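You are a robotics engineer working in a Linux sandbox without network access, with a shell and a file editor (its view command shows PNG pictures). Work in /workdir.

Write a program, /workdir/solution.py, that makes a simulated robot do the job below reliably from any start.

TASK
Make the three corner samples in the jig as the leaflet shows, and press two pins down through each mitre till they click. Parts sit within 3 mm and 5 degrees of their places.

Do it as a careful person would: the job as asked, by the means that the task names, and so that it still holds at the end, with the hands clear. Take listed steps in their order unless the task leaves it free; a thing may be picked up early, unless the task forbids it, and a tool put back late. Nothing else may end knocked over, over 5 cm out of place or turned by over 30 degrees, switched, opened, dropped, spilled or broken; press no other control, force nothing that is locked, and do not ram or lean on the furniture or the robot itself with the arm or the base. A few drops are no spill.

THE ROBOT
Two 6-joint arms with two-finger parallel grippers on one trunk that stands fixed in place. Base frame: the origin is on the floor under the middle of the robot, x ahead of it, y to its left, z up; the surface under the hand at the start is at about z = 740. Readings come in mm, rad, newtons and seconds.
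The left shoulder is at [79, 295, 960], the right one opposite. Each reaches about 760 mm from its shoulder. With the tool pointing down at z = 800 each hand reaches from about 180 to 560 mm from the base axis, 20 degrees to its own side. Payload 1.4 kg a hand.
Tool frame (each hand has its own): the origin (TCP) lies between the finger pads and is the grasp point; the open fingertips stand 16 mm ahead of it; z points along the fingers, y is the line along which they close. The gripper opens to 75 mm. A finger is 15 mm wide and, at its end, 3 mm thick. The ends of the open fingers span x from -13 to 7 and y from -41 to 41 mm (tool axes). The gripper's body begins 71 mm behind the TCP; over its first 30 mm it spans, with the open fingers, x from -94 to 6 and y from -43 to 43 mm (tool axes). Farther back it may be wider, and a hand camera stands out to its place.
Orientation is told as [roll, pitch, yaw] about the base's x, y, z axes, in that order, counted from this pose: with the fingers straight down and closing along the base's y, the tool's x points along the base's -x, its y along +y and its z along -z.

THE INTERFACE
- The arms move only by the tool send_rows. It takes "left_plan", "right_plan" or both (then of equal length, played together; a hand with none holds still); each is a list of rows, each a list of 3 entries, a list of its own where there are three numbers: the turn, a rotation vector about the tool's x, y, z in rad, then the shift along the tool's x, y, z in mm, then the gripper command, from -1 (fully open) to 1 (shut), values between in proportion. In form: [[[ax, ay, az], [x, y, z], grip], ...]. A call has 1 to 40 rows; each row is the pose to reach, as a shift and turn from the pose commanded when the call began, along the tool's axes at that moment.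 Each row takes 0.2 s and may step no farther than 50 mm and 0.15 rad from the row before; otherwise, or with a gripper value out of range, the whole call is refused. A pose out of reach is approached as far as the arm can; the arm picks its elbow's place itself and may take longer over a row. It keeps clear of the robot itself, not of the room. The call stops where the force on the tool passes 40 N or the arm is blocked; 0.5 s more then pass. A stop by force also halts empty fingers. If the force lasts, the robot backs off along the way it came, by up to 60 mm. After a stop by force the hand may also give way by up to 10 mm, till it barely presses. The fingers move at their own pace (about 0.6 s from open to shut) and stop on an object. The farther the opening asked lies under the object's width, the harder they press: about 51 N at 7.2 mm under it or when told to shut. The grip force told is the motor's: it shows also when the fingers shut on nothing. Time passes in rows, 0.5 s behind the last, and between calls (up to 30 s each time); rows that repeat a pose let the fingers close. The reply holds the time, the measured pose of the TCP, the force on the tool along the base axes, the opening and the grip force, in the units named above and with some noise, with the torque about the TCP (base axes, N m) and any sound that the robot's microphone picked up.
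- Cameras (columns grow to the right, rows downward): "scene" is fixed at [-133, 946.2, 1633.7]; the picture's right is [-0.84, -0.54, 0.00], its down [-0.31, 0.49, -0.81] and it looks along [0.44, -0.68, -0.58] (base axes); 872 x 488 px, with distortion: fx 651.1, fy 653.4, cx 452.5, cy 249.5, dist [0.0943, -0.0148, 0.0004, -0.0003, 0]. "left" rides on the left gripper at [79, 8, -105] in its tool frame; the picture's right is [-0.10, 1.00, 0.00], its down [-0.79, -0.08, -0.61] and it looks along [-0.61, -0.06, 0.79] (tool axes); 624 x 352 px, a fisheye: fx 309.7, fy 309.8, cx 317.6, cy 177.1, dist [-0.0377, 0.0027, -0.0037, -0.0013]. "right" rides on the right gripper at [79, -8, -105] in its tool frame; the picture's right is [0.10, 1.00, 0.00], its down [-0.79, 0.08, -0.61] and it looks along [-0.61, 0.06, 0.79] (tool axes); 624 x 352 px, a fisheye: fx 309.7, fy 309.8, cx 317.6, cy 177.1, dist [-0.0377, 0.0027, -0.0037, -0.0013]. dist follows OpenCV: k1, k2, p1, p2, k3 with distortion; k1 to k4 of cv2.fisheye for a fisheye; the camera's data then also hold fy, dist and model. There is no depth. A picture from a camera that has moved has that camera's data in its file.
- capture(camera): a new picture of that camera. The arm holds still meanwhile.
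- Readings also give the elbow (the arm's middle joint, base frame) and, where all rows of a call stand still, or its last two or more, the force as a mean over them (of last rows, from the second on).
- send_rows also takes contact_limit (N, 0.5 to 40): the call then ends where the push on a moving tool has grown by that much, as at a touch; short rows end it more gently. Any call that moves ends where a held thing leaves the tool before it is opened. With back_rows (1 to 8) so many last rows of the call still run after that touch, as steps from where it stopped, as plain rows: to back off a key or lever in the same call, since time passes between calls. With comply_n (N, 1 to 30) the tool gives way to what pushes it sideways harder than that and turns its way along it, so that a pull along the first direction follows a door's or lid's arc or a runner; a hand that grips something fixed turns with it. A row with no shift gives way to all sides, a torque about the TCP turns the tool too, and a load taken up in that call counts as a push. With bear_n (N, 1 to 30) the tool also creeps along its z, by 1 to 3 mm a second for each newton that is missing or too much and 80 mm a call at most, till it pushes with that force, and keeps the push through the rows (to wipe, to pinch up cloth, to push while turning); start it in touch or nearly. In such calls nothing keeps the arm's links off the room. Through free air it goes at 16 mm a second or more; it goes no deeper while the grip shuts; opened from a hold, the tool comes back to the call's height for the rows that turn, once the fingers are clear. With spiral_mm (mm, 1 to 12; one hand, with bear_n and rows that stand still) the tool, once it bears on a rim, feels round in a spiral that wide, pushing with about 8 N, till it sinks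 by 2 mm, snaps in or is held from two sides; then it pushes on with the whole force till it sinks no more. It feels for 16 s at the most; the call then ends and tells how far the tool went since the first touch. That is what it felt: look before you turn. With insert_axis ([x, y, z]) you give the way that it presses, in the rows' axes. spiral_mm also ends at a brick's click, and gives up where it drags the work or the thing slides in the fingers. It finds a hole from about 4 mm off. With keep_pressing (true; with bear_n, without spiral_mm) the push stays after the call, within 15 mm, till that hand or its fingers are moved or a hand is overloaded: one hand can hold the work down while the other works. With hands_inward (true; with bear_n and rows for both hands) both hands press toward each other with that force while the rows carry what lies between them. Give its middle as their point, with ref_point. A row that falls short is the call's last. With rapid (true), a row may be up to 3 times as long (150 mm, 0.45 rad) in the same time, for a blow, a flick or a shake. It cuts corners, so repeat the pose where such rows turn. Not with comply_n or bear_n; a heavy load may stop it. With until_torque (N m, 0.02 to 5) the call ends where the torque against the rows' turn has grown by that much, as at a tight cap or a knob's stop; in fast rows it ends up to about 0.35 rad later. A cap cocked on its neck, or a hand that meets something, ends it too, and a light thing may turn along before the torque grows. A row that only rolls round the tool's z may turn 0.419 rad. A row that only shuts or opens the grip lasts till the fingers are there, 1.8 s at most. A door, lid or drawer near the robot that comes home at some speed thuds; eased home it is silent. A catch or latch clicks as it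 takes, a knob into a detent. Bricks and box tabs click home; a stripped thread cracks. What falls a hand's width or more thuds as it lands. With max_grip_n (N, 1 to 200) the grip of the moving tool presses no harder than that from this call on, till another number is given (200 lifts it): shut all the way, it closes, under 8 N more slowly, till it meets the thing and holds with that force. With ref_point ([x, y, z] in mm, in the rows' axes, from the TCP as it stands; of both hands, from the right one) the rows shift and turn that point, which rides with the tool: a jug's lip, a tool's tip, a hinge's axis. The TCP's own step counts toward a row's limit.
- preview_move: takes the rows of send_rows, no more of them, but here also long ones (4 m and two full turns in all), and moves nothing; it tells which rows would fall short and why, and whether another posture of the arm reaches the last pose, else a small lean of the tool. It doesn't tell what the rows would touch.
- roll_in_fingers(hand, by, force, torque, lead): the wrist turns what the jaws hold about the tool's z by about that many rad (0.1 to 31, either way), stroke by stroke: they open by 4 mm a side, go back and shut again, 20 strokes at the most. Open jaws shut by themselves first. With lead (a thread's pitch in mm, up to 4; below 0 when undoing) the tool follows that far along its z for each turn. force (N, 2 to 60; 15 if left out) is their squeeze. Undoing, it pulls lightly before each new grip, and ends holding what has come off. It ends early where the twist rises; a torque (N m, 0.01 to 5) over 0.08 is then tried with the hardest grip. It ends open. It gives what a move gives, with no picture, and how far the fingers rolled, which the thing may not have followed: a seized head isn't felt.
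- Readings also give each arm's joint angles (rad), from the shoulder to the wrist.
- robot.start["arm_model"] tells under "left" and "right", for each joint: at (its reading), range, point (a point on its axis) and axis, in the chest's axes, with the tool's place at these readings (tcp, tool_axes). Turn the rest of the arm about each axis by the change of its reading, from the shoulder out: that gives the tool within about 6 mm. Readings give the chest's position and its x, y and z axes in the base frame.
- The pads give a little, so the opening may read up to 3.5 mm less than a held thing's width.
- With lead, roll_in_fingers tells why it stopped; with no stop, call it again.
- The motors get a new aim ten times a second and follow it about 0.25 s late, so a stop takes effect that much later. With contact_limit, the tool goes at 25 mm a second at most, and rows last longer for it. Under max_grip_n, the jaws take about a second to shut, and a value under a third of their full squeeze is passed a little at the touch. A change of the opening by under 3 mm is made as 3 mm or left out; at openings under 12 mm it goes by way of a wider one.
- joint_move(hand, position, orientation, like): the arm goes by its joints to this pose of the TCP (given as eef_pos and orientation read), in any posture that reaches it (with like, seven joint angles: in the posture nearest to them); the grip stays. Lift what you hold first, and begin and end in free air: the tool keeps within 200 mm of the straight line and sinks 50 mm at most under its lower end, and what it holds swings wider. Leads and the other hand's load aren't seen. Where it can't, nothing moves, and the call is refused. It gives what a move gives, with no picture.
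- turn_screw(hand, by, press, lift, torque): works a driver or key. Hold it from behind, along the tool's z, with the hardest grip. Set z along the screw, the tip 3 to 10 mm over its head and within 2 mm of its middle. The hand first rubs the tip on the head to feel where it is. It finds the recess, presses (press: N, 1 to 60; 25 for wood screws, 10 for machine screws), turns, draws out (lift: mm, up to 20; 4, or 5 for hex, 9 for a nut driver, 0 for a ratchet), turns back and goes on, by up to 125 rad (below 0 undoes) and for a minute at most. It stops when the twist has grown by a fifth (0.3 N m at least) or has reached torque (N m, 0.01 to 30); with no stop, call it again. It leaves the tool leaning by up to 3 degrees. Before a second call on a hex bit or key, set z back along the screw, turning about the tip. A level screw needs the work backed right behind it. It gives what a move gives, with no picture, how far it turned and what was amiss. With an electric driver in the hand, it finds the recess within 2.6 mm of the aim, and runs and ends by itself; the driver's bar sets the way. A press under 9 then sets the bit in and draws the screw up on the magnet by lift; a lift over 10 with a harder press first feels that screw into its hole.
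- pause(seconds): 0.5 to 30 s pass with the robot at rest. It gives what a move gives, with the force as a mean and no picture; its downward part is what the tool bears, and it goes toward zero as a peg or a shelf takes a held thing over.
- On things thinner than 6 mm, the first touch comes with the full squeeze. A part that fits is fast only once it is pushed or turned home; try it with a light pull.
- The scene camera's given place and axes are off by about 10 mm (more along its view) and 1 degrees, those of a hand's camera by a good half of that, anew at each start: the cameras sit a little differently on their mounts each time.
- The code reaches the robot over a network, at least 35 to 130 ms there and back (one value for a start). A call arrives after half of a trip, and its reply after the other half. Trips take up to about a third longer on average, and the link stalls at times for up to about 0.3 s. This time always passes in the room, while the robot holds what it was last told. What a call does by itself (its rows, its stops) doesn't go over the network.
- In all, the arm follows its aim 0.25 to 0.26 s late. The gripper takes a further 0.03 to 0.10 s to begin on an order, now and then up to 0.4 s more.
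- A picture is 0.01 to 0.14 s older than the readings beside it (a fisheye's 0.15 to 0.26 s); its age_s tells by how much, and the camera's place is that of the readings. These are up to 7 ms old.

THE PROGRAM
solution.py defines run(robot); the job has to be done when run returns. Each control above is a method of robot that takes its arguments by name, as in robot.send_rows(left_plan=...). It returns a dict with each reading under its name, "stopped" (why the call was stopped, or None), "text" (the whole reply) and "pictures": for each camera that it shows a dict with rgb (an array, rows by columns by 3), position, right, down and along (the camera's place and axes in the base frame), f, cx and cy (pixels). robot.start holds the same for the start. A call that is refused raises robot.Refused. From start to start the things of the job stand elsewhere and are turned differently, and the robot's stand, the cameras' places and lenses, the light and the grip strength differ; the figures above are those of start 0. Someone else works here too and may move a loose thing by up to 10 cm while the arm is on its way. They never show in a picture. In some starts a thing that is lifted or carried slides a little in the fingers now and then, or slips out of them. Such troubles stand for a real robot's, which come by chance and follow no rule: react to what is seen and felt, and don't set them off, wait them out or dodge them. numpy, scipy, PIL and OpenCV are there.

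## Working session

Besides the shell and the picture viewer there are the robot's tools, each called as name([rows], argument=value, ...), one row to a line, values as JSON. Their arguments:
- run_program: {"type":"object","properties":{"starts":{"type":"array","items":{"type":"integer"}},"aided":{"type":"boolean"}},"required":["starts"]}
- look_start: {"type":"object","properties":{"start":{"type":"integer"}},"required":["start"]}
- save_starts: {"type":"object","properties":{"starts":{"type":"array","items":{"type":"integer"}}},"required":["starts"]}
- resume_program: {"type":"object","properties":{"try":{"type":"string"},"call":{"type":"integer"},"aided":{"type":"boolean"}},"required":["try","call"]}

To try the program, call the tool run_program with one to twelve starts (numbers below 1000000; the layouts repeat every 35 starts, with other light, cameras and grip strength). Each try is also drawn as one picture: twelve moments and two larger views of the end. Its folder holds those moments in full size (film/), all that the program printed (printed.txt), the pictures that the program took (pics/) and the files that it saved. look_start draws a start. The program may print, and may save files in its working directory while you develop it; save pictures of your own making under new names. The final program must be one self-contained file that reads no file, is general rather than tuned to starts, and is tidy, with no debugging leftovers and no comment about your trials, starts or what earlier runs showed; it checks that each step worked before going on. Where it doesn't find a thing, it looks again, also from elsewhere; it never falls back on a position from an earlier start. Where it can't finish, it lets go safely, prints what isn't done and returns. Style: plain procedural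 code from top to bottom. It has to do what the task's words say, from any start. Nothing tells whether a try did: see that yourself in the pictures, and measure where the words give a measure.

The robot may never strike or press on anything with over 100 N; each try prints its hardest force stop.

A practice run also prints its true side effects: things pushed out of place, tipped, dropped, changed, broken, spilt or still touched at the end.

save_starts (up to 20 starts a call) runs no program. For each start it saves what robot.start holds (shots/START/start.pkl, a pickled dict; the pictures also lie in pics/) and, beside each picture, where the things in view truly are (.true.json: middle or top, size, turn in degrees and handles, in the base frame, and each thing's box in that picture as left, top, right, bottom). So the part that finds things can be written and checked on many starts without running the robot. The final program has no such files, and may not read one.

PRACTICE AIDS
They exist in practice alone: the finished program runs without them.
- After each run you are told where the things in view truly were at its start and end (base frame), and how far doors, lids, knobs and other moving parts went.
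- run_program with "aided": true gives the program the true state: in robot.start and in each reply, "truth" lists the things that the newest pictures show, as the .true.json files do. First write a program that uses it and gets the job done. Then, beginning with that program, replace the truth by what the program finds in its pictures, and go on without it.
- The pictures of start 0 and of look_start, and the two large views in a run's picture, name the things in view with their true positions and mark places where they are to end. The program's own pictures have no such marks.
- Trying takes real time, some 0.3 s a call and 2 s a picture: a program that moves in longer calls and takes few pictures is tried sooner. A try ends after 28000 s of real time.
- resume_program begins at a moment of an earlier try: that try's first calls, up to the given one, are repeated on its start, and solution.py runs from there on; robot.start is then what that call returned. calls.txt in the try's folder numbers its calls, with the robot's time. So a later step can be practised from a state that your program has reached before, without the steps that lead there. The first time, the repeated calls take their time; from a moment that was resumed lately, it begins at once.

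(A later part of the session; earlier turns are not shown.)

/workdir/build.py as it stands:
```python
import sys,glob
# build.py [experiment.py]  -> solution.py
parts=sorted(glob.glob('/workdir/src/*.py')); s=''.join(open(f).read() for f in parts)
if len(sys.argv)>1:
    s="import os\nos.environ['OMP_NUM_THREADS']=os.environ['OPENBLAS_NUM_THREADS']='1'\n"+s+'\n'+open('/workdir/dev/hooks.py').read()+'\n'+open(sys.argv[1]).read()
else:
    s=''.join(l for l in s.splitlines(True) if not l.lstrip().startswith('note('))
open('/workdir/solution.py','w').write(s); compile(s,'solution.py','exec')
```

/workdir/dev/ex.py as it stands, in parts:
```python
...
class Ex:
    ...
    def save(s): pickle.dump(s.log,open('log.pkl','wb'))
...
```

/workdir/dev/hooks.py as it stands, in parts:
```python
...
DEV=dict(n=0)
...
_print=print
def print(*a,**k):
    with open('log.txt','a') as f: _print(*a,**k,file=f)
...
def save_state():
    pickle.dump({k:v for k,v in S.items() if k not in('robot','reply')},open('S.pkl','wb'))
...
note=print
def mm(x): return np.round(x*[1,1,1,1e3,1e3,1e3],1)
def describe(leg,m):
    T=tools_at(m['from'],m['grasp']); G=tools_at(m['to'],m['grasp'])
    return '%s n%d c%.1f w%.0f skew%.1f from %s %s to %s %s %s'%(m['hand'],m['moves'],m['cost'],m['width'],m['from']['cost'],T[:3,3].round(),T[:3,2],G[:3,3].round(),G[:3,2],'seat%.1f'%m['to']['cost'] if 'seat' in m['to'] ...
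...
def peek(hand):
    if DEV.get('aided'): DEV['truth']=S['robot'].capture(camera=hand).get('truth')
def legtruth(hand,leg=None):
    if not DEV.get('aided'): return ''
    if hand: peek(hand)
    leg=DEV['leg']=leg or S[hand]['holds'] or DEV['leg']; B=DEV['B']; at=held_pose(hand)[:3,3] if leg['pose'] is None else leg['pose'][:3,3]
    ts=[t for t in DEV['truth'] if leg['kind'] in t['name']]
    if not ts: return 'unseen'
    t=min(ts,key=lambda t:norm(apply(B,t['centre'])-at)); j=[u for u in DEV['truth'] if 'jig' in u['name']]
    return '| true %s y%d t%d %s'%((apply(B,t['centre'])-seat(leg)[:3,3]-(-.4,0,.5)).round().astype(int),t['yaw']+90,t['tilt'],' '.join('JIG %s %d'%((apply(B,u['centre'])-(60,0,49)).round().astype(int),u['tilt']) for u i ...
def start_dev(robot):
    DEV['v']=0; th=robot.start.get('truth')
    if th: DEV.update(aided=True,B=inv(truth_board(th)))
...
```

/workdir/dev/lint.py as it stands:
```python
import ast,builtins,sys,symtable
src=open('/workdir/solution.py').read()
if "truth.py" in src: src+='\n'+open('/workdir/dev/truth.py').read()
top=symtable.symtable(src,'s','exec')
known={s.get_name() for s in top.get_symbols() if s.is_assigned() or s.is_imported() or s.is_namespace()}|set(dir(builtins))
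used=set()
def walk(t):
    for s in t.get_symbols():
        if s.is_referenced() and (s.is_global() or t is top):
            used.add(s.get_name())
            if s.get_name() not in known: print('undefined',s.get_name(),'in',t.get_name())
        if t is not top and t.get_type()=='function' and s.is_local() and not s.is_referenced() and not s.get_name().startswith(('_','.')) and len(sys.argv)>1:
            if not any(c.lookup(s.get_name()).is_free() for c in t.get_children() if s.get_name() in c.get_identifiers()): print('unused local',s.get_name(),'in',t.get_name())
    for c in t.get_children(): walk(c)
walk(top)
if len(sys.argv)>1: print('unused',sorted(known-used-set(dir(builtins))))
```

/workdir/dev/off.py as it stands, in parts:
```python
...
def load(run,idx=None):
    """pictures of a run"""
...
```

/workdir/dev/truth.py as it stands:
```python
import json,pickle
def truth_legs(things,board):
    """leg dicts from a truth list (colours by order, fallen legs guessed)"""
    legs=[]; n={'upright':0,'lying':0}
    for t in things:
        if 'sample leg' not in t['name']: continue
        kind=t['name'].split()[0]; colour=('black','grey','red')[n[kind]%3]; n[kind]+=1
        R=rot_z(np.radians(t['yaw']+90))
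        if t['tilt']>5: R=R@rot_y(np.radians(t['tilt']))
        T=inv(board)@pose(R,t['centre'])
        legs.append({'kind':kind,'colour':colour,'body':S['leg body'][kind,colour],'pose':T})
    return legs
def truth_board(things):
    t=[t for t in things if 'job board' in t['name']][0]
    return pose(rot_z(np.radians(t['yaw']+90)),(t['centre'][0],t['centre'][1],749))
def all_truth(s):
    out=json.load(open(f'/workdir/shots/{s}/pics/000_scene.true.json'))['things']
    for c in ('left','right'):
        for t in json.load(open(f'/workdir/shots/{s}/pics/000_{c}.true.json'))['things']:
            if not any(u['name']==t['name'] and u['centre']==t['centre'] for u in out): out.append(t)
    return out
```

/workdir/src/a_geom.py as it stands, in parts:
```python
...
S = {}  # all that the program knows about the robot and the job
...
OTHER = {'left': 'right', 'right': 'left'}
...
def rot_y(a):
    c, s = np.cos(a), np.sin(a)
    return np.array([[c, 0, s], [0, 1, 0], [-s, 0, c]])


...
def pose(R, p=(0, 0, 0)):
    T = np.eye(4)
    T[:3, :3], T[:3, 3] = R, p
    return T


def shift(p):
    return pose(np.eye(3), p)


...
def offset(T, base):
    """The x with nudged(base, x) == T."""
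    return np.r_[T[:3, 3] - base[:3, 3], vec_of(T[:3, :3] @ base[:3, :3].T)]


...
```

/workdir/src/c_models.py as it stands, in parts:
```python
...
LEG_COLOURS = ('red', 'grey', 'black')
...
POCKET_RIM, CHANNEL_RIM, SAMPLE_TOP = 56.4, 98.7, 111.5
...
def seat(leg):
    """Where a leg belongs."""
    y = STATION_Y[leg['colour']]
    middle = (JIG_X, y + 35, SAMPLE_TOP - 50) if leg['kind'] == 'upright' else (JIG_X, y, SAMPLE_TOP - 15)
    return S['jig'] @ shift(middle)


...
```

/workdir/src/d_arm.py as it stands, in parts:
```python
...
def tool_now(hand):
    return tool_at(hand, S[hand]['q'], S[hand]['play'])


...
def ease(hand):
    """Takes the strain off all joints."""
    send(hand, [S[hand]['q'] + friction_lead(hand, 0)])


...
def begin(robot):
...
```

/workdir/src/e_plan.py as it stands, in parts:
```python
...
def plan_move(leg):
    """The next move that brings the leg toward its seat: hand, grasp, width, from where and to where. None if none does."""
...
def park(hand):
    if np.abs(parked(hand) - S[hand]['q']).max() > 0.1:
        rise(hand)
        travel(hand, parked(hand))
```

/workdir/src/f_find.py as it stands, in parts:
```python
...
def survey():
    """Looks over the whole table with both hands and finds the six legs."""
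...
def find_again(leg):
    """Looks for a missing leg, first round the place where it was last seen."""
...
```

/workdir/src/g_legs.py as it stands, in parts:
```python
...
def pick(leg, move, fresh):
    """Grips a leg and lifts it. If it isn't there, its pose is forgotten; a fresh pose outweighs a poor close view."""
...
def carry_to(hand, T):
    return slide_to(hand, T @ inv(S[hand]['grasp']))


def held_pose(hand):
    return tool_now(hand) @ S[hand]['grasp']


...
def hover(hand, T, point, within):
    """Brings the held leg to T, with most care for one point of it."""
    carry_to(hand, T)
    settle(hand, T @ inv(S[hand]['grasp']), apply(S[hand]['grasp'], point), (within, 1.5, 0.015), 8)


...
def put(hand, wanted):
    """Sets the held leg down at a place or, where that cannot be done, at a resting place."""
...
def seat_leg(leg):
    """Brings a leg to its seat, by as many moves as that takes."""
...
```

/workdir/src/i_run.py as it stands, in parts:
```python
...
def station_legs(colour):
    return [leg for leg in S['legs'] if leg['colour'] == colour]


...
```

View /workdir/start0/pics/000_scene.png

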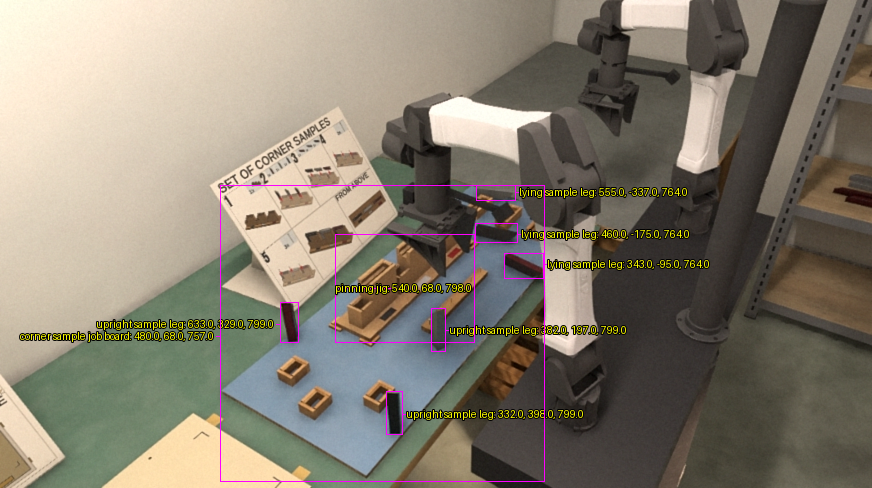

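```bash
cd /workdir; cat > exp/e18.py <<'EOF'
# release experiment for tilted lying legs
def contact_lift(tilt,x):
    t=np.degrees(tilt); base=5-1.04*x
    return min(base, np.interp(-x,[1,2,3,4,5,6,7,8],[6.0,7.1,8.2,9.3,10.2,11.1,12,12.2])-np.interp(t,[17,20,25,30],[0,0.3,0.7,1.2])*np.interp(-x,[2,3,4,6],[2.5,1.8,1,0.5]))
_seat_places=seat_places
def seat_places(leg):
    if leg['kind']=='upright' or 'P' not in DEV: return _seat_places(leg)
    tilt,x,dz,op=DEV['P']; lift=contact_lift(tilt,x)+dz
    return [{'pose': seat(leg) @ pose(rot_y(-tilt), (x, 0, lift)), 'cost': 0, 'spread': op, 'tilt': tilt,
                       'floor': CHANNEL_RIM, 'way': [(0, 1.5, 21 - lift), (-30, 1.5, 27 - lift)], 'seat': True}]
def enter_channel(hand, place, aside):
    foot, goal = (0, 0, -9), place['pose']; leg=S[hand]['holds']
    hover(hand, shift((0, 1, 4.5)) @ goal, foot, 0.6)
    a=offset(held_pose(hand),seat(leg))
    carry_to(hand, shift((0, 0.5, -1.5)) @ goal); ease(hand)
    b=offset(held_pose(hand),seat(leg)); T=tool_now(hand)
    DEV['rec']=dict(P=DEV['P'],above=a,down=b,tool=T,grasp=S[hand]['grasp'],t0=legtruth(hand),force=S[hand]['force'])
    return True
def tip_in(hand): pass
_check_seat=check_seat
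def check_seat(leg,pictures):
    r=DEV.pop('rec',None); t=legtruth(None,leg)
    if r:
        r['t2']=t; r['t1']=DEV.get('opened'); DEV['recs'].append(r); pickle.dump(DEV['recs'],open('recs.pkl','wb'))
        note('TRIAL tilt %.0f x %.1f dz %.1f op %.0f'%(np.degrees(r['P'][0]),*r['P'][1:]),mm(r['down']),r['t0'],r['t1'],t)
    if '[0 0 0]' in t.replace(' -1',' 0').replace('[ ','[').replace('  ',' ') and ('t0' in t or 't1 ' in t or 't2 ' in t): leg['seated']=True; leg['pose']=seat(leg)
    else: _check_seat(leg,pictures)
_back_off=back_off
def back_off(hand):
    if 'rec' in DEV: peek(hand); DEV['opened']=legtruth(None,DEV['leg'])
    return _back_off(hand)
def run(robot):
    start_dev(robot); begin(robot); DEV['recs']=[]
    rng=np.random.default_rng(int(abs(robot.start['left_eef_pos'][0]*1e3+robot.start['right_eef_pos'][1]*10)))
    try:
        survey()
        best=[]
        for c in LEG_COLOURS:
            ms=[plan_move(l) for l in station_legs(c)]
            best.append((sum(m['cost'] if m else 99 for m in ms),c))
        up,ly=station_legs(min(best)[1]); seat_leg(up)
        while up['seated'] and S['reply']['clock']<1100:
            DEV['P']=(np.radians(rng.choice([11,14,17,20,24,28])),rng.uniform(-8,-2),rng.choice([0,0,2.5]),rng.choice([9,16,28]))
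            if ly['pose'] is None: 
                find_again(ly)
                if ly['pose'] is None: break
            ly['seated']=False; move=plan_move(ly)
            note('t %.0f'%S['reply']['clock'],move and describe(ly,move))
            if move is None:
                DEV['none']=DEV.get('none',0)+1
                if DEV['none']>4: break
                continue
            park(OTHER[move['hand']])
            if pick(ly,move,True): put(move['hand'],move['to'])
    finally:
        save_state(); _print('trials',len(DEV['recs']),'t %.0f'%S['reply']['clock'])
EOF
python build.py exp/e18.py && python dev/lint.py
```

```text
(no output)
```

run_program(starts=[5,17,23,24,28,30,32,40,52,59,65,67], aided=true)

```text
start 5: the program ran to its end; ended at 1141 s after 991 calls; force stops 0; side effects: none; picture: runs/035_start5/film.png
truly, at the start (base frame, mm): upright sample leg middle [391.0, 330.0, 799.0], turned -85.0 degrees; lying sample leg middle [287.0, -26.0, 764.0], turned 120.0 degrees; upright sample leg middle [267.0, 296.0, 799.0], turned 176.0 degrees; lying sample leg middle [280.0, 125.0, 764.0], turned 142.0 degrees; upright sample leg middle [330.0, 487.0, 799.0], turned -54.0 degrees; lying sample leg middle [297.0, -124.0, 764.0], turned -6.0 degrees; corner sample job board middle [430.0, 68.0, 757.0], turned -90.0 degrees; pinning jig middle [490.0, 68.0, 798.0], turned -90.0 degrees; keepsake button middle [283.0, 588.0, 750.0], turned -90.0 degrees; peg holder middle [283.0, 648.0, 744.0], turned -90.0 degrees
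truly, at the end (base frame, mm): upright sample leg middle [490.0, 228.0, 811.0], turned -90.0 degrees; lying sample leg middle [490.0, 193.0, 846.0], turned -90.0 degrees; upright sample leg middle [267.0, 296.0, 799.0], turned 176.0 degrees; lying sample leg middle [280.0, 125.0, 764.0], turned 142.0 degrees; upright sample leg middle [330.0, 487.0, 799.0], turned -54.0 degrees; lying sample leg middle [297.0, -124.0, 764.0], turned -6.0 degrees; corner pin middle [370.0, 168.0, 761.0], turned -90.0 degrees; corner pin middle [370.0, 128.0, 761.0], turned -90.0 degrees; corner pin middle [370.0, 88.0, 761.0], turned -90.0 degrees; corner pin middle [370.0, 48.0, 761.0], turned -90.0 degrees; corner pin middle [370.0, 8.0, 761.0], turned -90.0 degrees; corner pin middle [370.0, -32.0, 761.0], turned -90.0 degrees; pinning jig middle [490.0, 68.0, 798.0], turned -90.0 degrees; corner sample job board middle [430.0, 68.0, 757.0], turned -90.0 degrees; leaflet middle [724.0, -5.0, 873.0], turned -89.0 degrees
trials 27 t 1140

start 17: the program ran to its end; ended at 1111 s after 1073 calls; force stops 0; side effects: none; picture: runs/035_start17/film.png
truly, at the start (base frame, mm): upright sample leg middle [390.0, 322.0, 799.0], turned -43.0 degrees; lying sample leg middle [342.0, -426.0, 764.0], turned -24.0 degrees; upright sample leg middle [462.0, 257.0, 799.0], turned -32.0 degrees; lying sample leg middle [300.0, 8.0, 764.0], turned 96.0 degrees; upright sample leg middle [406.0, 190.0, 799.0], turned 36.0 degrees; lying sample leg middle [329.0, -138.0, 764.0], turned 76.0 degrees; corner sample job board middle [430.0, -32.0, 757.0], turned -90.0 degrees; pinning jig middle [490.0, -32.0, 798.0], turned -90.0 degrees; keepsake button middle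 [283.0, 488.0, 750.0], turned -90.0 degrees; peg holder middle [283.0, 548.0, 744.0], turned -90.0 degrees; keepsake plate middle [283.0, 588.0, 750.0], turned -90.0 degrees
truly, at the end (base frame, mm): upright sample leg middle [390.0, 322.0, 799.0], turned -43.0 degrees; lying sample leg middle [342.0, -426.0, 764.0], turned -24.0 degrees; upright sample leg middle [462.0, 257.0, 799.0], turned -32.0 degrees; lying sample leg middle [300.0, 8.0, 764.0], turned 96.0 degrees; upright sample leg middle [490.0, -122.0, 811.0], turned -90.0 degrees; lying sample leg middle [489.0, -157.0, 850.0], turned -90.0 degrees; corner pin middle [370.0, -12.0, 761.0], turned -90.0 degrees; corner pin middle [370.0, -52.0, 761.0], turned -90.0 degrees; corner pin middle [370.0, -92.0, 761.0], turned -90.0 degrees; corner pin middle [370.0, -132.0, 761.0], turned -90.0 degrees; pinning jig middle [490.0, -32.0, 798.0], turned -90.0 degrees; corner sample job board middle [430.0, -32.0, 757.0], turned -90.0 degrees; leaflet middle [738.0, -17.0, 873.0], turned -93.0 degrees; peg holder middle [283.0, 548.0, 744.0], turned -90.0 degrees; keepsake plate middle [283.0, 588.0, 750.0], turned -90.0 degrees
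trials 31 t 1111

start 23: the program ran to its end; ended at 1117 s after 682 calls; force stops 0; side effects: none; picture: runs/035_start23/film.png
truly, at the start (base frame, mm): upright sample leg middle [307.0, 207.0, 799.0], turned -158.0 degrees; lying sample leg middle [505.0, -513.0, 764.0], turned 83.0 degrees; upright sample leg middle [518.0, 245.0, 799.0], turned -72.0 degrees; lying sample leg middle [254.0, -320.0, 764.0], turned -90.0 degrees; upright sample leg middle [194.0, 127.0, 790.0], turned -171.0 degrees; lying sample leg middle [340.0, -523.0, 764.0], turned -179.0 degrees; pinning jig middle [440.0, -132.0, 798.0], turned -90.0 degrees; corner sample job board middle [380.0, -132.0, 757.0], turned -90.0 degrees; leaflet middle [707.0, -182.0, 873.0], turned -101.0 degrees; keepsake button middle [233.0, 388.0, 750.0], turned -90.0 degrees
truly, at the end (base frame, mm): upright sample leg middle [307.0, 207.0, 799.0], turned -158.0 degrees; lying sample leg middle [505.0, -513.0, 764.0], turned 83.0 degrees; upright sample leg middle [518.0, 245.0, 799.0], turned -72.0 degrees; lying sample leg middle [254.0, -320.0, 764.0], turned -90.0 degrees; upright sample leg middle [440.0, -222.0, 811.0], turned -90.0 degrees; lying sample leg middle [429.0, 108.0, 799.0], turned -179.0 degrees; corner pin middle [320.0, -32.0, 761.0], turned -90.0 degrees; pinning jig middle [441.0, -132.0, 798.0], turned -90.0 degrees; corner sample job board middle [380.0, -132.0, 757.0], turned -90.0 degrees; keepsake button middle [233.0, 388.0, 750.0], turned -90.0 degrees; peg holder middle [233.0, 448.0, 744.0], turned -90.0 degrees; keepsake plate middle [233.0, 488.0, 750.0], turned -90.0 degrees; leaflet middle [707.0, -182.0, 873.0], turned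 -101.0 degrees
trials 11 t 1117

start 24: the program ran to its end; ended at 1146 s after 715 calls; force stops 0; side effects: none; picture: runs/035_start24/film.png
truly, at the start (base frame, mm): upright sample leg middle [563.0, 279.0, 799.0], turned 113.0 degrees; lying sample leg middle [501.0, -286.0, 764.0], turned -124.0 degrees; upright sample leg middle [446.0, 231.0, 799.0], turned -159.0 degrees; lying sample leg middle [287.0, -192.0, 764.0], turned -158.0 degrees; upright sample leg middle [342.0, 382.0, 799.0], turned -47.0 degrees; lying sample leg middle [269.0, -299.0, 764.0], turned -61.0 degrees; corner sample job board middle [430.0, -32.0, 757.0], turned -90.0 degrees; pinning jig middle [490.0, -32.0, 798.0], turned -90.0 degrees; keepsake button middle [283.0, 488.0, 750.0], turned -90.0 degrees
truly, at the end (base frame, mm): upright sample leg middle [563.0, 279.0, 799.0], turned 113.0 degrees; lying sample leg middle [501.0, -286.0, 764.0], turned -124.0 degrees; upright sample leg middle [446.0, 231.0, 799.0], turned -159.0 degrees; lying sample leg middle [287.0, -192.0, 764.0], turned -158.0 degrees; upright sample leg middle [491.0, -121.0, 811.0], turned -90.0 degrees; lying sample leg middle [490.0, -157.0, 850.0], turned -90.0 degrees; corner pin middle [371.0, 68.0, 761.0], turned -90.0 degrees; corner pin middle [371.0, 28.0, 761.0], turned -90.0 degrees; corner pin middle [371.0, -12.0, 761.0], turned -90.0 degrees; pinning jig middle [491.0, -32.0, 798.0], turned -90.0 degrees; corner sample job board middle [430.0, -32.0, 757.0], turned -90.0 degrees; leaflet middle [738.0, -151.0, 873.0], turned -85.0 degrees
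trials 15 t 1146

start 28: the program ran to its end; ended at 1109 s after 815 calls; force stops 0; side effects: none; picture: runs/035_start28/film.png
truly, at the start (base frame, mm): upright sample leg middle [475.0, 246.0, 799.0], turned -59.0 degrees; lying sample leg middle [319.0, -151.0, 764.0], turned 36.0 degrees; upright sample leg middle [256.0, 178.0, 799.0], turned 93.0 degrees; lying sample leg middle [226.0, -232.0, 764.0], turned -26.0 degrees; upright sample leg middle [539.0, 387.0, 799.0], turned 62.0 degrees; lying sample leg middle [252.0, -37.0, 764.0], turned 108.0 degrees; pinning jig middle [440.0, 18.0, 798.0], turned -90.0 degrees; corner sample job board middle [380.0, 18.0, 757.0], turned -90.0 degrees; leaflet middle [697.0, 119.0, 873.0], turned -79.0 degrees
truly, at the end (base frame, mm): upright sample leg middle [441.0, 177.0, 811.0], turned -90.0 degrees; lying sample leg middle [441.0, 142.0, 846.0], turned -90.0 degrees; upright sample leg middle [256.0, 178.0, 799.0], turned 93.0 degrees; lying sample leg middle [226.0, -232.0, 764.0], turned -26.0 degrees; upright sample leg middle [539.0, 387.0, 799.0], turned 62.0 degrees; lying sample leg middle [253.0, -38.0, 764.0], turned 108.0 degrees; corner pin middle [320.0, 118.0, 761.0], turned -90.0 degrees; corner pin middle [320.0, 78.0, 761.0], turned -90.0 degrees; corner pin middle [320.0, 38.0, 761.0], turned -90.0 degrees; corner pin middle [320.0, -2.0, 761.0], turned -90.0 degrees; corner pin middle [320.0, -42.0, 761.0], turned -90.0 degrees; corner pin middle [320.0, -82.0, 761.0], turned -90.0 degrees; pinning jig middle [441.0, 18.0, 798.0], turned -90.0 degrees; corner sample job board middle [380.0, 18.0, 757.0], turned -90.0 degrees; keepsake button middle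 [233.0, 538.0, 750.0], turned -90.0 degrees; leaflet middle [697.0, 119.0, 873.0], turned -79.0 degrees
trials 17 t 1109

start 30: the program ran to its end; ended at 1137 s after 751 calls; force stops 0; side effects: none; picture: runs/035_start30/film.png
truly, at the start (base frame, mm): upright sample leg middle [346.0, 56.0, 799.0], turned 43.0 degrees; lying sample leg middle [376.0, -420.0, 764.0], turned -93.0 degrees; upright sample leg middle [462.0, 133.0, 799.0], turned -31.0 degrees; lying sample leg middle [278.0, -318.0, 764.0], turned 6.0 degrees; upright sample leg middle [412.0, 140.0, 799.0], turned 96.0 degrees; lying sample leg middle [303.0, -433.0, 764.0], turned -120.0 degrees; corner sample job board middle [430.0, -132.0, 757.0], turned -90.0 degrees; pinning jig middle [490.0, -132.0, 798.0], turned -90.0 degrees; keepsake button middle [283.0, 388.0, 750.0], turned -90.0 degrees; leaflet middle [717.0, -182.0, 873.0], turned -88.0 degrees
truly, at the end (base frame, mm): upright sample leg middle [491.0, 28.0, 811.0], turned -90.0 degrees; lying sample leg middle [392.0, -2.0, 758.0], turned -66.0 degrees; upright sample leg middle [462.0, 133.0, 799.0], turned -31.0 degrees; lying sample leg middle [278.0, -318.0, 764.0], turned 6.0 degrees; upright sample leg middle [412.0, 140.0, 799.0], turned 96.0 degrees; lying sample leg middle [303.0, -433.0, 764.0], turned -120.0 degrees; corner pin middle [370.0, -32.0, 761.0], turned -90.0 degrees; corner pin middle [370.0, -72.0, 761.0], turned -90.0 degrees; corner pin middle [370.0, -112.0, 761.0], turned -90.0 degrees; corner pin middle [370.0, -152.0, 761.0], turned -90.0 degrees; corner pin middle [370.0, -192.0, 761.0], turned -90.0 degrees; corner pin middle [370.0, -232.0, 761.0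], turned -90.0 degrees; pinning jig middle [491.0, -132.0, 798.0], turned -90.0 degrees; corner sample job board middle [430.0, -132.0, 757.0], turned -90.0 degrees; leaflet middle [717.0, -182.0, 873.0], turned -88.0 degrees
trials 16 t 1137

start 32: the program ran to its end; ended at 1106 s after 925 calls; force stops 0; side effects: none; picture: runs/035_start32/film.png
truly, at the start (base frame, mm): upright sample leg middle [251.0, 400.0, 799.0], turned 13.0 degrees; lying sample leg middle [338.0, -343.0, 764.0], turned 79.0 degrees; upright sample leg middle [492.0, 439.0, 799.0], turned 144.0 degrees; lying sample leg middle [408.0, -352.0, 764.0], turned 77.0 degrees; upright sample leg middle [472.0, 278.0, 799.0], turned 110.0 degrees; lying sample leg middle [226.0, -343.0, 764.0], turned -94.0 degrees; pinning jig middle [440.0, 18.0, 798.0], turned -90.0 degrees; corner sample job board middle [380.0, 18.0, 757.0], turned -90.0 degrees; leaflet middle [702.0, 16.0, 873.0], turned -97.0 degrees
truly, at the end (base frame, mm): upright sample leg middle [440.0, 179.0, 811.0], turned -90.0 degrees; lying sample leg middle [439.0, 143.0, 850.0], turned -90.0 degrees; upright sample leg middle [492.0, 439.0, 799.0], turned 144.0 degrees; lying sample leg middle [408.0, -352.0, 764.0], turned 77.0 degrees; upright sample leg middle [472.0, 278.0, 799.0], turned 110.0 degrees; lying sample leg middle [226.0, -343.0, 764.0], turned -94.0 degrees; corner pin middle [320.0, 78.0, 761.0], turned -90.0 degrees; corner pin middle [320.0, 38.0, 761.0], turned -90.0 degrees; corner pin middle [320.0, -2.0, 761.0], turned -90.0 degrees; corner pin middle [320.0, -42.0, 761.0], turned -90.0 degrees; pinning jig middle [440.0, 18.0, 798.0], turned -90.0 degrees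; corner sample job board middle [380.0, 18.0, 757.0], turned -90.0 degrees; keepsake button middle [233.0, 538.0, 750.0], turned -90.0 degrees; leaflet middle [702.0, 16.0, 873.0], turned -97.0 degrees; peg holder middle [233.0, 598.0, 744.0], turned -90.0 degrees; keepsake plate middle [233.0, 638.0, 750.0], turned -90.0 degrees
trials 25 t 1106

start 40: the program ran to its end; ended at 1118 s after 1095 calls; force stops 0; side effects: none; picture: runs/035_start40/film.png
truly, at the start (base frame, mm): upright sample leg middle [391.0, 330.0, 799.0], turned -84.0 degrees; lying sample leg middle [287.0, -26.0, 764.0], turned 120.0 degrees; upright sample leg middle [267.0, 296.0, 799.0], turned 176.0 degrees; lying sample leg middle [279.0, 125.0, 764.0], turned 142.0 degrees; upright sample leg middle [330.0, 487.0, 799.0], turned -54.0 degrees; lying sample leg middle [297.0, -124.0, 764.0], turned -5.0 degrees; corner sample job board middle [430.0, 68.0, 757.0], turned -90.0 degrees; pinning jig middle [490.0, 68.0, 798.0], turned -90.0 degrees; keepsake button middle [283.0, 588.0, 750.0], turned -90.0 degrees; peg holder middle [283.0, 648.0, 744.0], turned -90.0 degrees
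truly, at the end (base frame, mm): upright sample leg middle [491.0, 228.0, 811.0], turned -90.0 degrees; lying sample leg middle [490.0, 193.0, 850.0], turned -90.0 degrees; lying sample leg middle [280.0, 125.0, 764.0], turned 142.0 degrees; lying sample leg middle [297.0, -124.0, 764.0], turned -5.0 degrees; corner pin middle [370.0, 168.0, 761.0], turned -90.0 degrees; corner pin middle [370.0, 128.0, 761.0], turned -90.0 degrees; corner pin middle [370.0, 88.0, 761.0], turned -90.0 degrees; corner pin middle [370.0, 48.0, 761.0], turned -90.0 degrees; corner pin middle [370.0, 8.0, 761.0], turned -90.0 degrees; corner pin middle [370.0, -32.0, 761.0], turned -90.0 degrees; pinning jig middle [490.0, 68.0, 798.0], turned -90.0 degrees; corner sample job board middle [430.0, 68.0, 757.0], turned -90.0 degrees; leaflet middle [724.0, -5.0, 873.0], turned -89.0 degrees
trials 32 t 1118

start 52: the program ran to its end; ended at 1106 s after 1055 calls; force stops 0; side effects: none; picture: runs/035_start52/film.png
truly, at the start (base frame, mm): upright sample leg middle [390.0, 322.0, 799.0], turned -43.0 degrees; lying sample leg middle [342.0, -426.0, 764.0], turned -24.0 degrees; upright sample leg middle [462.0, 257.0, 799.0], turned -32.0 degrees; lying sample leg middle [300.0, 8.0, 764.0], turned 96.0 degrees; upright sample leg middle [406.0, 190.0, 799.0], turned 36.0 degrees; lying sample leg middle [329.0, -138.0, 764.0], turned 76.0 degrees; corner sample job board middle [430.0, -32.0, 757.0], turned -90.0 degrees; pinning jig middle [490.0, -32.0, 798.0], turned -90.0 degrees; keepsake button middle [283.0, 488.0, 750.0], turned -90.0 degrees; peg holder middle [283.0, 548.0, 744.0], turned -90.0 degrees; keepsake plate middle [283.0, 588.0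, 750.0], turned -90.0 degrees
truly, at the end (base frame, mm): upright sample leg middle [390.0, 322.0, 799.0], turned -43.0 degrees; lying sample leg middle [342.0, -426.0, 764.0], turned -24.0 degrees; upright sample leg middle [462.0, 257.0, 799.0], turned -32.0 degrees; lying sample leg middle [300.0, 8.0, 764.0], turned 96.0 degrees; upright sample leg middle [491.0, -122.0, 811.0], turned -90.0 degrees; lying sample leg middle [490.0, -158.0, 850.0], turned -90.0 degrees; corner pin middle [370.0, -12.0, 761.0], turned -90.0 degrees; corner pin middle [370.0, -52.0, 761.0], turned -90.0 degrees; corner pin middle [370.0, -92.0, 761.0], turned -90.0 degrees; corner pin middle [370.0, -132.0, 761.0], turned -90.0 degrees; pinning jig middle [491.0, -32.0, 798.0], turned -90.0 degrees; corner sample job board middle [430.0, -32.0, 757.0], turned -90.0 degrees; keepsake button middle [283.0, 488.0, 750.0], turned -90.0 degrees; peg holder middle [283.0, 548.0, 744.0], turned -90.0 degrees; keepsake plate middle [283.0, 588.0, 750.0], turned -90.0 degrees; leaflet middle [738.0, -17.0, 873.0], turned -93.0 degrees
trials 31 t 1106

start 59: the program ran to its end; ended at 1168 s after 744 calls; force stops 0; side effects: none; picture: runs/035_start59/film.png
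truly, at the start (base frame, mm): upright sample leg middle [563.0, 279.0, 799.0], turned 112.0 degrees; lying sample leg middle [501.0, -286.0, 764.0], turned -124.0 degrees; upright sample leg middle [446.0, 231.0, 799.0], turned -160.0 degrees; lying sample leg middle [287.0, -192.0, 764.0], turned -158.0 degrees; upright sample leg middle [342.0, 382.0, 799.0], turned -47.0 degrees; lying sample leg middle [269.0, -299.0, 764.0], turned -61.0 degrees; corner sample job board middle [430.0, -32.0, 757.0], turned -90.0 degrees; pinning jig middle [490.0, -32.0, 798.0], turned -90.0 degrees; keepsake button middle [283.0, 488.0, 750.0], turned -90.0 degrees
truly, at the end (base frame, mm): upright sample leg middle [563.0, 279.0, 799.0], turned 113.0 degrees; lying sample leg middle [501.0, -286.0, 764.0], turned -124.0 degrees; upright sample leg middle [446.0, 231.0, 799.0], turned -159.0 degrees; lying sample leg middle [287.0, -192.0, 764.0], turned -158.0 degrees; upright sample leg middle [491.0, -122.0, 811.0], turned -90.0 degrees; lying sample leg middle [489.0, -158.0, 850.0], turned -90.0 degrees; corner pin middle [370.0, 68.0, 761.0], turned -90.0 degrees; corner pin middle [370.0, 28.0, 761.0], turned -90.0 degrees; corner pin middle [370.0, -12.0, 761.0], turned -90.0 degrees; corner pin middle [370.0, -52.0, 761.0], turned -90.0 degrees; corner pin middle [370.0, -92.0, 761.0], turned -90.0 degrees; pinning jig middle [491.0, -32.0, 798.0], turned -90.0 degrees; corner sample job board middle [430.0, -32.0, 757.0], turned -90.0 degrees; leaflet middle [738.0, -152.0, 873.0], turned -85.0 degrees; keepsake button middle [283.0, 488.0, 750.0], turned -90.0 degrees; peg holder middle [283.0, 548.0, 744.0], turned -90.0 degrees
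trials 16 t 1168

start 65: the program ran to its end; ended at 1127 s after 784 calls; force stops 0; side effects: none; picture: runs/035_start65/film.png
truly, at the start (base frame, mm): upright sample leg middle [346.0, 56.0, 799.0], turned 43.0 degrees; lying sample leg middle [376.0, -420.0, 764.0], turned -93.0 degrees; upright sample leg middle [462.0, 132.0, 799.0], turned -31.0 degrees; lying sample leg middle [278.0, -318.0, 764.0], turned 6.0 degrees; upright sample leg middle [412.0, 140.0, 799.0], turned 96.0 degrees; lying sample leg middle [303.0, -433.0, 764.0], turned -120.0 degrees; corner sample job board middle [430.0, -132.0, 757.0], turned -90.0 degrees; pinning jig middle [490.0, -132.0, 798.0], turned -90.0 degrees; keepsake button middle [283.0, 388.0, 750.0], turned -90.0 degrees; leaflet middle [717.0, -182.0, 873.0], turned -88.0 degrees
truly, at the end (base frame, mm): upright sample leg middle [491.0, 28.0, 811.0], turned -90.0 degrees; lying sample leg middle [489.0, -8.0, 850.0], turned -90.0 degrees; upright sample leg middle [462.0, 132.0, 799.0], turned -31.0 degrees; lying sample leg middle [278.0, -318.0, 764.0], turned 6.0 degrees; upright sample leg middle [412.0, 140.0, 799.0], turned 96.0 degrees; lying sample leg middle [303.0, -433.0, 764.0], turned -120.0 degrees; corner pin middle [370.0, -32.0, 761.0], turned -90.0 degrees; corner pin middle [370.0, -72.0, 761.0], turned -90.0 degrees; corner pin middle [370.0, -112.0, 761.0], turned -90.0 degrees; corner pin middle [370.0, -152.0, 761.0], turned -90.0 degrees; corner pin middle [370.0, -192.0, 761.0], turned -90.0 degrees; corner pin middle [370.0, -232.0, 761.0], turned -90.0 degrees; pinning jig middle [490.0, -132.0, 798.0], turned -90.0 degrees; corner sample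 job board middle [430.0, -132.0, 757.0], turned -90.0 degrees; peg holder middle [283.0, 448.0, 744.0], turned -90.0 degrees; leaflet middle [717.0, -182.0, 873.0], turned -88.0 degrees
trials 17 t 1127

start 67: the program ran to its end; ended at 1114 s after 909 calls; force stops 0; side effects: none; picture: runs/035_start67/film.png
truly, at the start (base frame, mm): upright sample leg middle [251.0, 400.0, 799.0], turned 13.0 degrees; lying sample leg middle [338.0, -343.0, 764.0], turned 79.0 degrees; upright sample leg middle [492.0, 439.0, 799.0], turned 144.0 degrees; lying sample leg middle [408.0, -352.0, 764.0], turned 77.0 degrees; upright sample leg middle [472.0, 278.0, 799.0], turned 110.0 degrees; lying sample leg middle [226.0, -343.0, 764.0], turned -94.0 degrees; pinning jig middle [440.0, 18.0, 798.0], turned -90.0 degrees; corner sample job board middle [380.0, 18.0, 757.0], turned -90.0 degrees; leaflet middle [702.0, 16.0, 873.0], turned -97.0 degrees
truly, at the end (base frame, mm): upright sample leg middle [440.0, 178.0, 811.0], turned -90.0 degrees; lying sample leg middle [439.0, 143.0, 850.0], turned -90.0 degrees; upright sample leg middle [492.0, 439.0, 799.0], turned 144.0 degrees; lying sample leg middle [408.0, -352.0, 764.0], turned 77.0 degrees; upright sample leg middle [472.0, 278.0, 799.0], turned 110.0 degrees; lying sample leg middle [226.0, -343.0, 764.0], turned -94.0 degrees; corner pin middle [320.0, 118.0, 761.0], turned -90.0 degrees; corner pin middle [320.0, 78.0, 761.0], turned -90.0 degrees; corner pin middle [320.0, 38.0, 761.0], turned -90.0 degrees; corner pin middle [320.0, -2.0, 761.0], turned -90.0 degrees; corner pin middle [320.0, -42.0, 761.0], turned -90.0 degrees; pinning jig middle [440.0, 18.0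, 798.0], turned -90.0 degrees; corner sample job board middle [380.0, 18.0, 757.0], turned -90.0 degrees; keepsake button middle [233.0, 538.0, 750.0], turned -90.0 degrees; leaflet middle [702.0, 16.0, 873.0], turned -97.0 degrees; peg holder middle [233.0, 598.0, 744.0], turned -90.0 degrees
trials 24 t 1113
```

```bash
cd /workdir; cat > t90.py <<'EOF'
import sys,glob,pickle,re,numpy as np
rows=[]
def pt(s):
    m=re.search(r'\[\s*(-?\d+)\s+(-?\d+)\s+(-?\d+)\] y(-?\d+) t(-?\d+)',s or '')
    return [int(v) for v in m.groups()] if m else [99]*5
for run in sys.argv[1:]:
  for d in sorted(glob.glob('/workdir/runs/'+run+'*/recs.pkl')):
    for r in pickle.load(open(d,'rb')):
        t,x,dz,op=r['P']; rows.append((np.degrees(t),x,dz,op,r['down'][0],r['down'][2],-np.degrees(r['down'][4]),*np.array(pt(r['t0']))[[0,2,4]],*np.array(pt(r['t1']))[[0,2,4]],*np.array(pt(r['t2']))[[0,2,4]]))
R=np.array(rows); np.save('tmp/rel.npy',R); print(len(R))
def sym(r):
    x,z,t=r[13:16]
    if abs(x)<=1 and abs(z)<=1 and t<=3: return 'o'
    if abs(x)>12 or z<-5: return 'X'
    return 's'
for t in sorted(set(R[:,0].round())):
  for op in sorted(set(R[:,3])):
    Q=R[(R[:,0].round()==t)&(R[:,3]==op)]; Q=Q[np.argsort(Q[:,4])]
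    print('%2d op%2d '%(t,op)+' '.join('%.1f%s%s'%(r[4],'^' if r[2] else '',sym(r) if sym(r)!='s' else '(%d)'%r[15]) for r in Q))
EOF
python t90.py 035
```

```text
262
11 op 9 -7.1(14) -6.9(38) -5.8^(14) -5.4^(14) -5.4o -5.3^(39) -5.2(14) -4.8(14) -3.4o -3.2o -3.2^o -1.9o -0.8o
11 op16 -7.2(36) -7.1(23) -7.0o -6.9^(37) -5.6o -5.0o -5.0^o -4.6^(37) -4.0(14) -3.9^o -3.6o -2.7(9) -2.5o -2.0(14) -1.9o
11 op28 -5.7o -5.6(37) -4.9o -4.7^o -4.5^(38) -4.5o -3.3o -3.1^o -2.8^o -1.9^(39) -1.4(13)
14 op 9 -7.3^(37) -6.9(39) -6.7(39) -6.1(38) -5.9(14) -5.8^(14) -5.3(14) -5.1(14) -4.7^(14) -3.8^(14) -2.9(38) -2.4(35)
14 op16 -7.5^(39) -6.8(37) -6.8^(39) -5.1^o -4.7o -4.6o -4.6^(39) -4.5o -4.3^o -2.7o -2.1^o -2.0^(39) -1.8(22) -1.8(39) -0.6^(37)
14 op28 -8.1^(38) -8.0^(37) -6.3(36) -5.9^o -5.2o -2.6o -2.0o -2.0(38)
17 op 9 -20.3X -6.7^(39) -3.9^(13) -3.1(37) -3.0^(39) -2.9^(38) -2.9(37) -2.7^(38) -2.3(12) -2.2(14) -2.0(37) -1.8(37) -1.3(36)
17 op16 -6.5(38) -5.3(39) -5.1(37) -5.1^o -5.1o -4.7(37) -4.7(39) -4.1(38) -4.0(39) -4.0(38) -3.9(37) -3.4(38) -3.2(38) -3.0^(38) -2.8^(39) -2.8^(38) -2.8(39) -2.5(46) -2.4(38) -2.2(37) -2.0^(39) -1.9^(38) -1.4(36)
17 op28 -6.5^(37) -5.9(37) -5.8(14) -5.0^(37) -4.1^o -2.9(47) -2.9(36) -2.6(39) -2.6(34) -2.3(39) -2.0(36) -1.7^(37)
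20 op 9 -8.1^(38) -6.7(37) -6.0^(39) -5.4(38) -4.1^o -3.6^(37) -3.5(34) -3.1^(36) -2.4(37) -2.4(38) -1.9(37) -0.4^(33)
20 op16 -7.8^(37) -6.9(37) -6.7^o -6.6^(37) -6.4(53) -5.2(37) -4.1^(39) -4.0(49) -3.9(38) -2.6^(37) -1.8(37)
20 op28 -8.2^(38) -7.1(37) -6.7(17) -6.5o -6.4^(39) -5.9^(36) -5.7^(38) -5.1(38) -4.7^(39) -4.4(38) -4.1^(39) -4.0^(39) -2.7(39) -1.8(35) -1.6(39) -1.1^(46)
24 op 9 -7.2^(38) -7.2^(14) -7.2(37) -6.5^(36) -6.5(38) -5.4(36) -4.4(39) -4.3(39) -3.8(38) -3.7^(39) -3.3(36) -3.2(38) -2.8(36) -2.7^(50) -2.6^(37) -1.9(35) -1.4(39) -1.2(36) -0.3(34) 0.6(34)
24 op16 -7.8^(38) -6.6(38) -6.2^(37) -6.1o -5.5(36) -5.1o -4.9(39) -4.6(38) -4.5^(38) -4.0(38) -3.9o -3.9^(39) -3.7^(39) -3.4(38) -3.3(38) -3.1(39) -2.3^(37) -2.3(39) -1.6(39)
24 op28 -8.7^(36) -8.0(38) -7.4^(36) -6.6^(38) -6.2(38) -6.1^(37) -6.0(37) -5.9(57) -5.6(37) -5.5^(36) -5.4(37) -5.2^(39) -5.0X -4.8(37) -4.7(37) -3.2^(36) -0.1(53)
28 op 9 -8.9^(39) -7.8(37) -7.6(36) -7.0^(39) -6.6^(37) -5.7(37) -4.6(36) -4.3(38) -4.2(39) -4.0(35) -4.0(39) -2.7(37) -2.2(35) -2.0(21) -2.0(35) -1.4(37) -0.2^(33) -0.0(37)
28 op16 -7.8(38) -7.4^(39) -6.8^o -6.3^(38) -6.2^(39) -4.8(34) -4.0(37) -4.0(39) -3.7(38) -3.5(37) -3.3^(48) -2.4(33) -1.9(37) -1.2^(38)
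28 op28 -8.4^(37) -6.6^(53) -5.0^(38) -3.7(39) -3.6^(39) -3.1(46) -3.0(38) -2.9(39) -2.8(37) -2.7^(39) -2.5^(39) -2.3(37) -1.0^(38)
```

```bash
cd /workdir; cat t20.py; cat t88.py | head -30; cat t60.py | head -50
```

```text
import sys,time
exec(open("dev/off.py").read())
exec(open('dev/truth.py').read())
np.set_printoptions(precision=1,suppress=True,linewidth=200)
build_models()
for s in map(int,sys.argv[1:]):
    th=all_truth(s); S.update(seeking=False,jig=EYE,pins=list(PIN_PLACES),board=truth_board(th)); S['legs']=truth_legs(th,S['board'])
    for h in HANDS: S[h]={'seen':[],'holds':None,'stand':S['board']}
    out=[]
    for kind in ('upright','lying'):
        for leg in sorted([l for l in S['legs'] if l['kind']==kind],key=lambda l:LEG_COLOURS.index(l['colour'])):
            t=time.time(); m=plan_move(leg); t=time.time()-t
            if m is None: out.append('NONE(%.0fs)'%t)
            else:
                out.append('%s%d/%.1f%s%s(%.0fs)'%(m['hand'][0],m['moves'],m['cost'],'S' if m['from']['cost'] else '',' t%.0f'%np.degrees(m['to']['tilt']) if 'tilt' in m['to'] else '',t))
            leg['pose']=seat(leg)
    print(s,S['board'][:2,3],' '.join(out),flush=True)
exec(open("t87.py").read().split("if __name__")[0]); note=print
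for name in CASES:
    leg=case(name); t=time.time(); m=plan_move(leg); print(name,show(m),'%.0fs'%(time.time()-t),m and tools_at(m['from'],m['grasp'])[:3,1:].T.round(2).tolist(),flush=True)
import os; os.environ['OMP_NUM_THREADS']='1'
import sys; sys.path.insert(0,'dev'); from sim2d import *; import time
ST=eval(sys.argv[1]); TH=[6,11,15,19,22,26]; MU=[0.2,0.35,0.6]; N=9
rng=np.random.default_rng(0); E=rng.normal(size=(N,5))
G=np.stack(np.meshgrid(range(len(ST)),MU,np.radians(TH),range(N),indexing='ij'),-1).reshape(-1,4); st,mu,th,e=G.T; st=st.astype(int); e=E[e.astype(int)]
xr,op=np.array([s[:2] for s in ST])[st].T; P=np.array([[complex(*p) for p in s[2:]] for s in ST])[st]
x=-np.minimum(17*th,xr)+1.0*e[:,0]; z=touch(x,th); r=np.exp(1j*th); gap=17.92+op
h0=x+1j*z+r*(3.5+1.2*e[:,1])*1j; H=np.c_[h0,P+(r*gap/2+1.3*e[:,2]+1.3j*e[:,3])[:,None]]; K=P.shape[1]
def hand(t):
    u=np.clip((t-0.3)/0.35,0,K-1e-6); k=int(u)
    return H[:,k]+(H[:,k+1]-H[:,k])*(u-k)+1j*r*np.maximum(t-0.45-0.35*K,0)*100, th, 17.92+np.minimum(t*100,op)
t=time.time(); a,b,c=sim(x,z,th.copy(),mu,hand,0.85+0.35*K,muf=float(sys.argv[2]))
ok=((b<97.3)&(abs(c)<0.07)).reshape(len(ST),len(MU),len(TH),N).sum(-1)
for s,o in zip(ST,ok): print(s,' | '.join(''.join(map(str,m)) for m in o),o.sum())
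bad=~((b<97.3)&(abs(c)<0.07)); print(np.histogram(np.degrees(c[bad]),np.arange(-50,60,10))[0],'%.0fs'%(time.time()-t))
```

```bash
cd /workdir; (python t20.py 3 4 6 11 13 16 12 > tmp/a.txt &  python t20.py 18 20 29 31 34 14 > tmp/b.txt; wait); cat tmp/a.txt tmp/b.txt
```

```text
3 [ 530. -132.] l2/8.5(0s) l2/9.7(0s) l2/8.3(0s) r1/6.0 t11(0s) r1/5.7 t8(0s) r1/7.0 t8(0s)
4 [530.  68.] l2/8.4(0s) l2/8.2(0s) l2/9.4(0s) r1/8.6S t6(6s) l1/6.0 t6(0s) r2/11.1(0s)
6 [530.  18.] l2/8.6(0s) l2/9.7(0s) l1/5.1(0s) r1/6.2 t11(0s) l1/9.1 t17(0s) l1/6.4 t8(0s)
11 [530. -32.] l2/8.2(0s) l1/5.6(0s) l2/8.1(0s) r1/5.9 t8(0s) r1/6.4 t6(0s) r2/12.1(0s)
13 [ 530. -182.] l2/8.3(0s) l2/8.7(0s) l1/8.0(0s) r1/7.4 t11(0s) r1/5.7 t8(0s) r3/17.7(0s)
16 [530.  68.] l1/5.8(0s) l2/8.3(0s) l1/5.1(0s) l1/9.1 t14(0s) r2/9.9(1s) r2/12.7S(5s)
12 [580. -32.] r1/5.5(0s) l2/10.2(0s) l1/5.5(0s) r1/8.6 t20(1s) r1/10.2 t24(1s) r2/16.8S(6s)
18 [530.  18.] l2/11.5S(7s) l1/5.3(0s) l2/8.1(0s) r1/6.5 t8(0s) r1/9.5 t17(0s) r2/11.1(0s)
20 [530. -32.] l2/8.3(0s) l1/5.6(0s) l2/9.1(0s) r1/8.0S t8(6s) r1/6.4 t6(0s) r2/8.8(0s)
29 [530.  68.] r1/5.6(0s) l1/5.2(0s) l2/9.0(0s) r1/8.4 t17(0s) r2/10.2(0s) r2/8.8(0s)
31 [530. -82.] l2/12.1(0s) NONE(4s) l1/5.3(0s) NONE(6s) r1/6.0 t8(0s) r2/10.5(0s)
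34 [530. -32.] l2/9.1(0s) l2/11.3S(6s) l2/9.0(0s) r1/6.2 t8(0s) r1/7.7 t11(0s) r3/15.7(0s)
14 [580.  68.] l2/8.9(0s) l2/10.6(0s) l1/5.6(0s) r1/9.5 t20(1s) r2/12.5(1s) l1/8.1 t17(0s)
```

```bash
cd /workdir; python - <<'EOF'
import numpy as np
R=np.load('tmp/rel.npy'); np.set_printoptions(precision=1,suppress=True,linewidth=200)
# believed vs truth when held
print('x',(R[:,7]-R[:,4]).mean(),(R[:,7]-R[:,4]).std(),'z',(R[:,8]-R[:,5]).mean(),(R[:,8]-R[:,5]).std(),'t',(R[:,9]-R[:,6]).mean(),(R[:,9]-R[:,6]).std())
ok=R[:,7]<50
print((R[ok,7]-R[ok,4]).mean(),(R[ok,7]-R[ok,4]).std(),(R[ok,8]-R[ok,5]).mean(),(R[ok,8]-R[ok,5]).std(),(R[ok,9]-R[ok,6]).mean(),(R[ok,9]-R[ok,6]).std())
Q=R[ok&(R[:,3]==9)&(R[:,0]>15)&(R[:,0]<22)]; print(Q[np.argsort(Q[:,4])])
import collections
print(collections.Counter(map(tuple,R[:,13:16].astype(int).tolist())).most_common(30))
EOF
```

```text
x -0.03135906309501624 0.8726967569388149 z 0.08301886868172627 1.631482585501448 t 0.0681638943446313 0.7019490408391038
-0.03135906309501624 0.8726967569388149 0.08301886868172627 1.631482585501448 0.0681638943446313 0.7019490408391038
[[ 17.   -3.4   0.    9.  -20.3   9.5  13.8 -21.   10.   13.  -24.    9.   22.  -98.  -88.   90. ]
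 [ 20.   -7.5   2.5   9.   -8.1  13.1  19.9  -7.   13.   20.    0.    4.   38.    0.    4.   38. ]
 [ 20.   -7.8   0.    9.   -6.7  12.9  20.2  -6.   14.   20.    0.    4.   37.    0.    4.   37. ]
 [ 17.   -7.4   2.5   9.   -6.7  14.8  17.1  -8.   16.   17.   -2.    4.   39.   -2.    4.   39. ]
 [ 20.   -7.2   2.5   9.   -6.   13.6  20.5  -6.   13.   20.   -1.    4.   39.   -1.    4.   39. ]
 [ 20.   -7.7   0.    9.   -5.4  11.8  20.2  -6.   11.   20.   -1.    4.   38.   -1.    4.   38. ]
 [ 20.   -6.6   2.5   9.   -4.1  16.1  20.5  -5.   17.   20.    0.    0.    0.    0.    0.    0. ]
 [ 17.   -3.9   2.5   9.   -3.9  10.8  17.2  -3.    8.   17.   -2.    6.   13.   -2.    6.   13. ]
 [ 20.   -3.8   2.5   9.   -3.6   9.7  20.1  -5.   10.   20.   -2.    4.   37.   -2.    4.   37. ]
 [ 20.   -4.6   0.    9.   -3.5   9.8  20.3  -3.    9.   20.   -1.    4.   34.   -1.    4.   34. ]
 [ 20.   -4.1   2.5   9.   -3.1  12.3  19.9  -3.   13.   20.   -1.    4.   36.   -1.    4.   36. ]
 [ 17.   -4.3   0.    9.   -3.1  10.   17.3  -3.   10.   18.   -1.    4.   37.   -1.    4.   37. ]
 [ 17.   -4.6   2.5   9.   -3.   12.8  17.4  -4.   15.   17.   -1.    4.   39.   -1.    4.   39. ]
 [ 17.   -4.1   2.5   9.   -2.9  12.2  17.2  -3.   12.   17.    0.    4.   36.   -1.    4.   38. ]
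 [ 17.   -3.7   0.    9.   -2.9   8.3  17.1  -3.    7.   17.   -2.    4.   37.   -2.    4.   37. ]
 [ 17.   -3.9   2.5   9.   -2.7  11.   17.3  -3.   11.   18.   -2.    5.   34.   -1.    4.   38. ]
 [ 20.   -2.3   0.    9.   -2.4   7.1  19.9  -2.    7.   20.   -1.    4.   37.   -1.    4.   37. ]
 [ 20.   -2.6   0.    9.   -2.4   8.   20.4  -2.    7.   20.   -1.    4.   37.   -1.    4.   38. ]
 [ 17.   -3.6   0.    9.   -2.3   8.   17.3  -2.    8.   17.   -1.    6.   12.   -1.    6.   12. ]
 [ 17.   -3.    0.    9.   -2.2   7.1  17.3  -3.   10.   17.   -1.    5.   14.   -1.    5.   14. ]
 [ 17.   -2.2   0.    9.   -2.    7.3  17.   -1.    8.   17.    0.    4.   36.    0.    4.   37. ]
 [ 20.   -2.3   0.    9.   -1.9   7.3  20.   -2.    7.   19.   -1.    4.   37.   -1.    4.   37. ]
 [ 17.   -2.    0.    9.   -1.8   8.1  17.   -2.    7.   17.   -1.    4.   36.   -1.    4.   37. ]
 [ 17.   -2.7   0.    9.   -1.3   8.8  17.3  -2.   11.   18.   -2.    5.   32.   -2.    4.   36. ]
 [ 20.   -2.    2.5   9.   -0.4   8.3  20.5  -2.   11.   20.   -2.    5.   30.   -2.    5.   33. ]]
[((-1, 4, 39), 34), ((-1, 4, 37), 32), ((-1, 4, 38), 27), ((0, 0, 0), 23), ((1, 0, 0), 16), ((-1, 4, 36), 14), ((-2, 4, 37), 11), ((-2, 4, 39), 10), ((-2, 4, 38), 10), ((0, 4, 38), 10), ((0, 4, 37), 9), ((-2, 6, 14), 7), ((-1, 6, 14), 7), ((0, 4, 39), 6), ((-2, 4, 36), 4), ((-1, 4, 35), 4), ((-2, 4, 34), 3), ((-1, 0, 0), 2), ((-2, 8, 46), 2), ((-5, 9, 53), 2), ((0, 4, 36), 2), ((-1, 5, 33), 2), ((-1, 4, 34), 2), ((-2, 5, 33), 1), ((-4, 8, 57), 1), ((0, 4, 35), 1), ((0, 6, 13), 1), ((-3, 8, 46), 1), ((0, 6, 14), 1), ((-80, -88, 90), 1)]
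```

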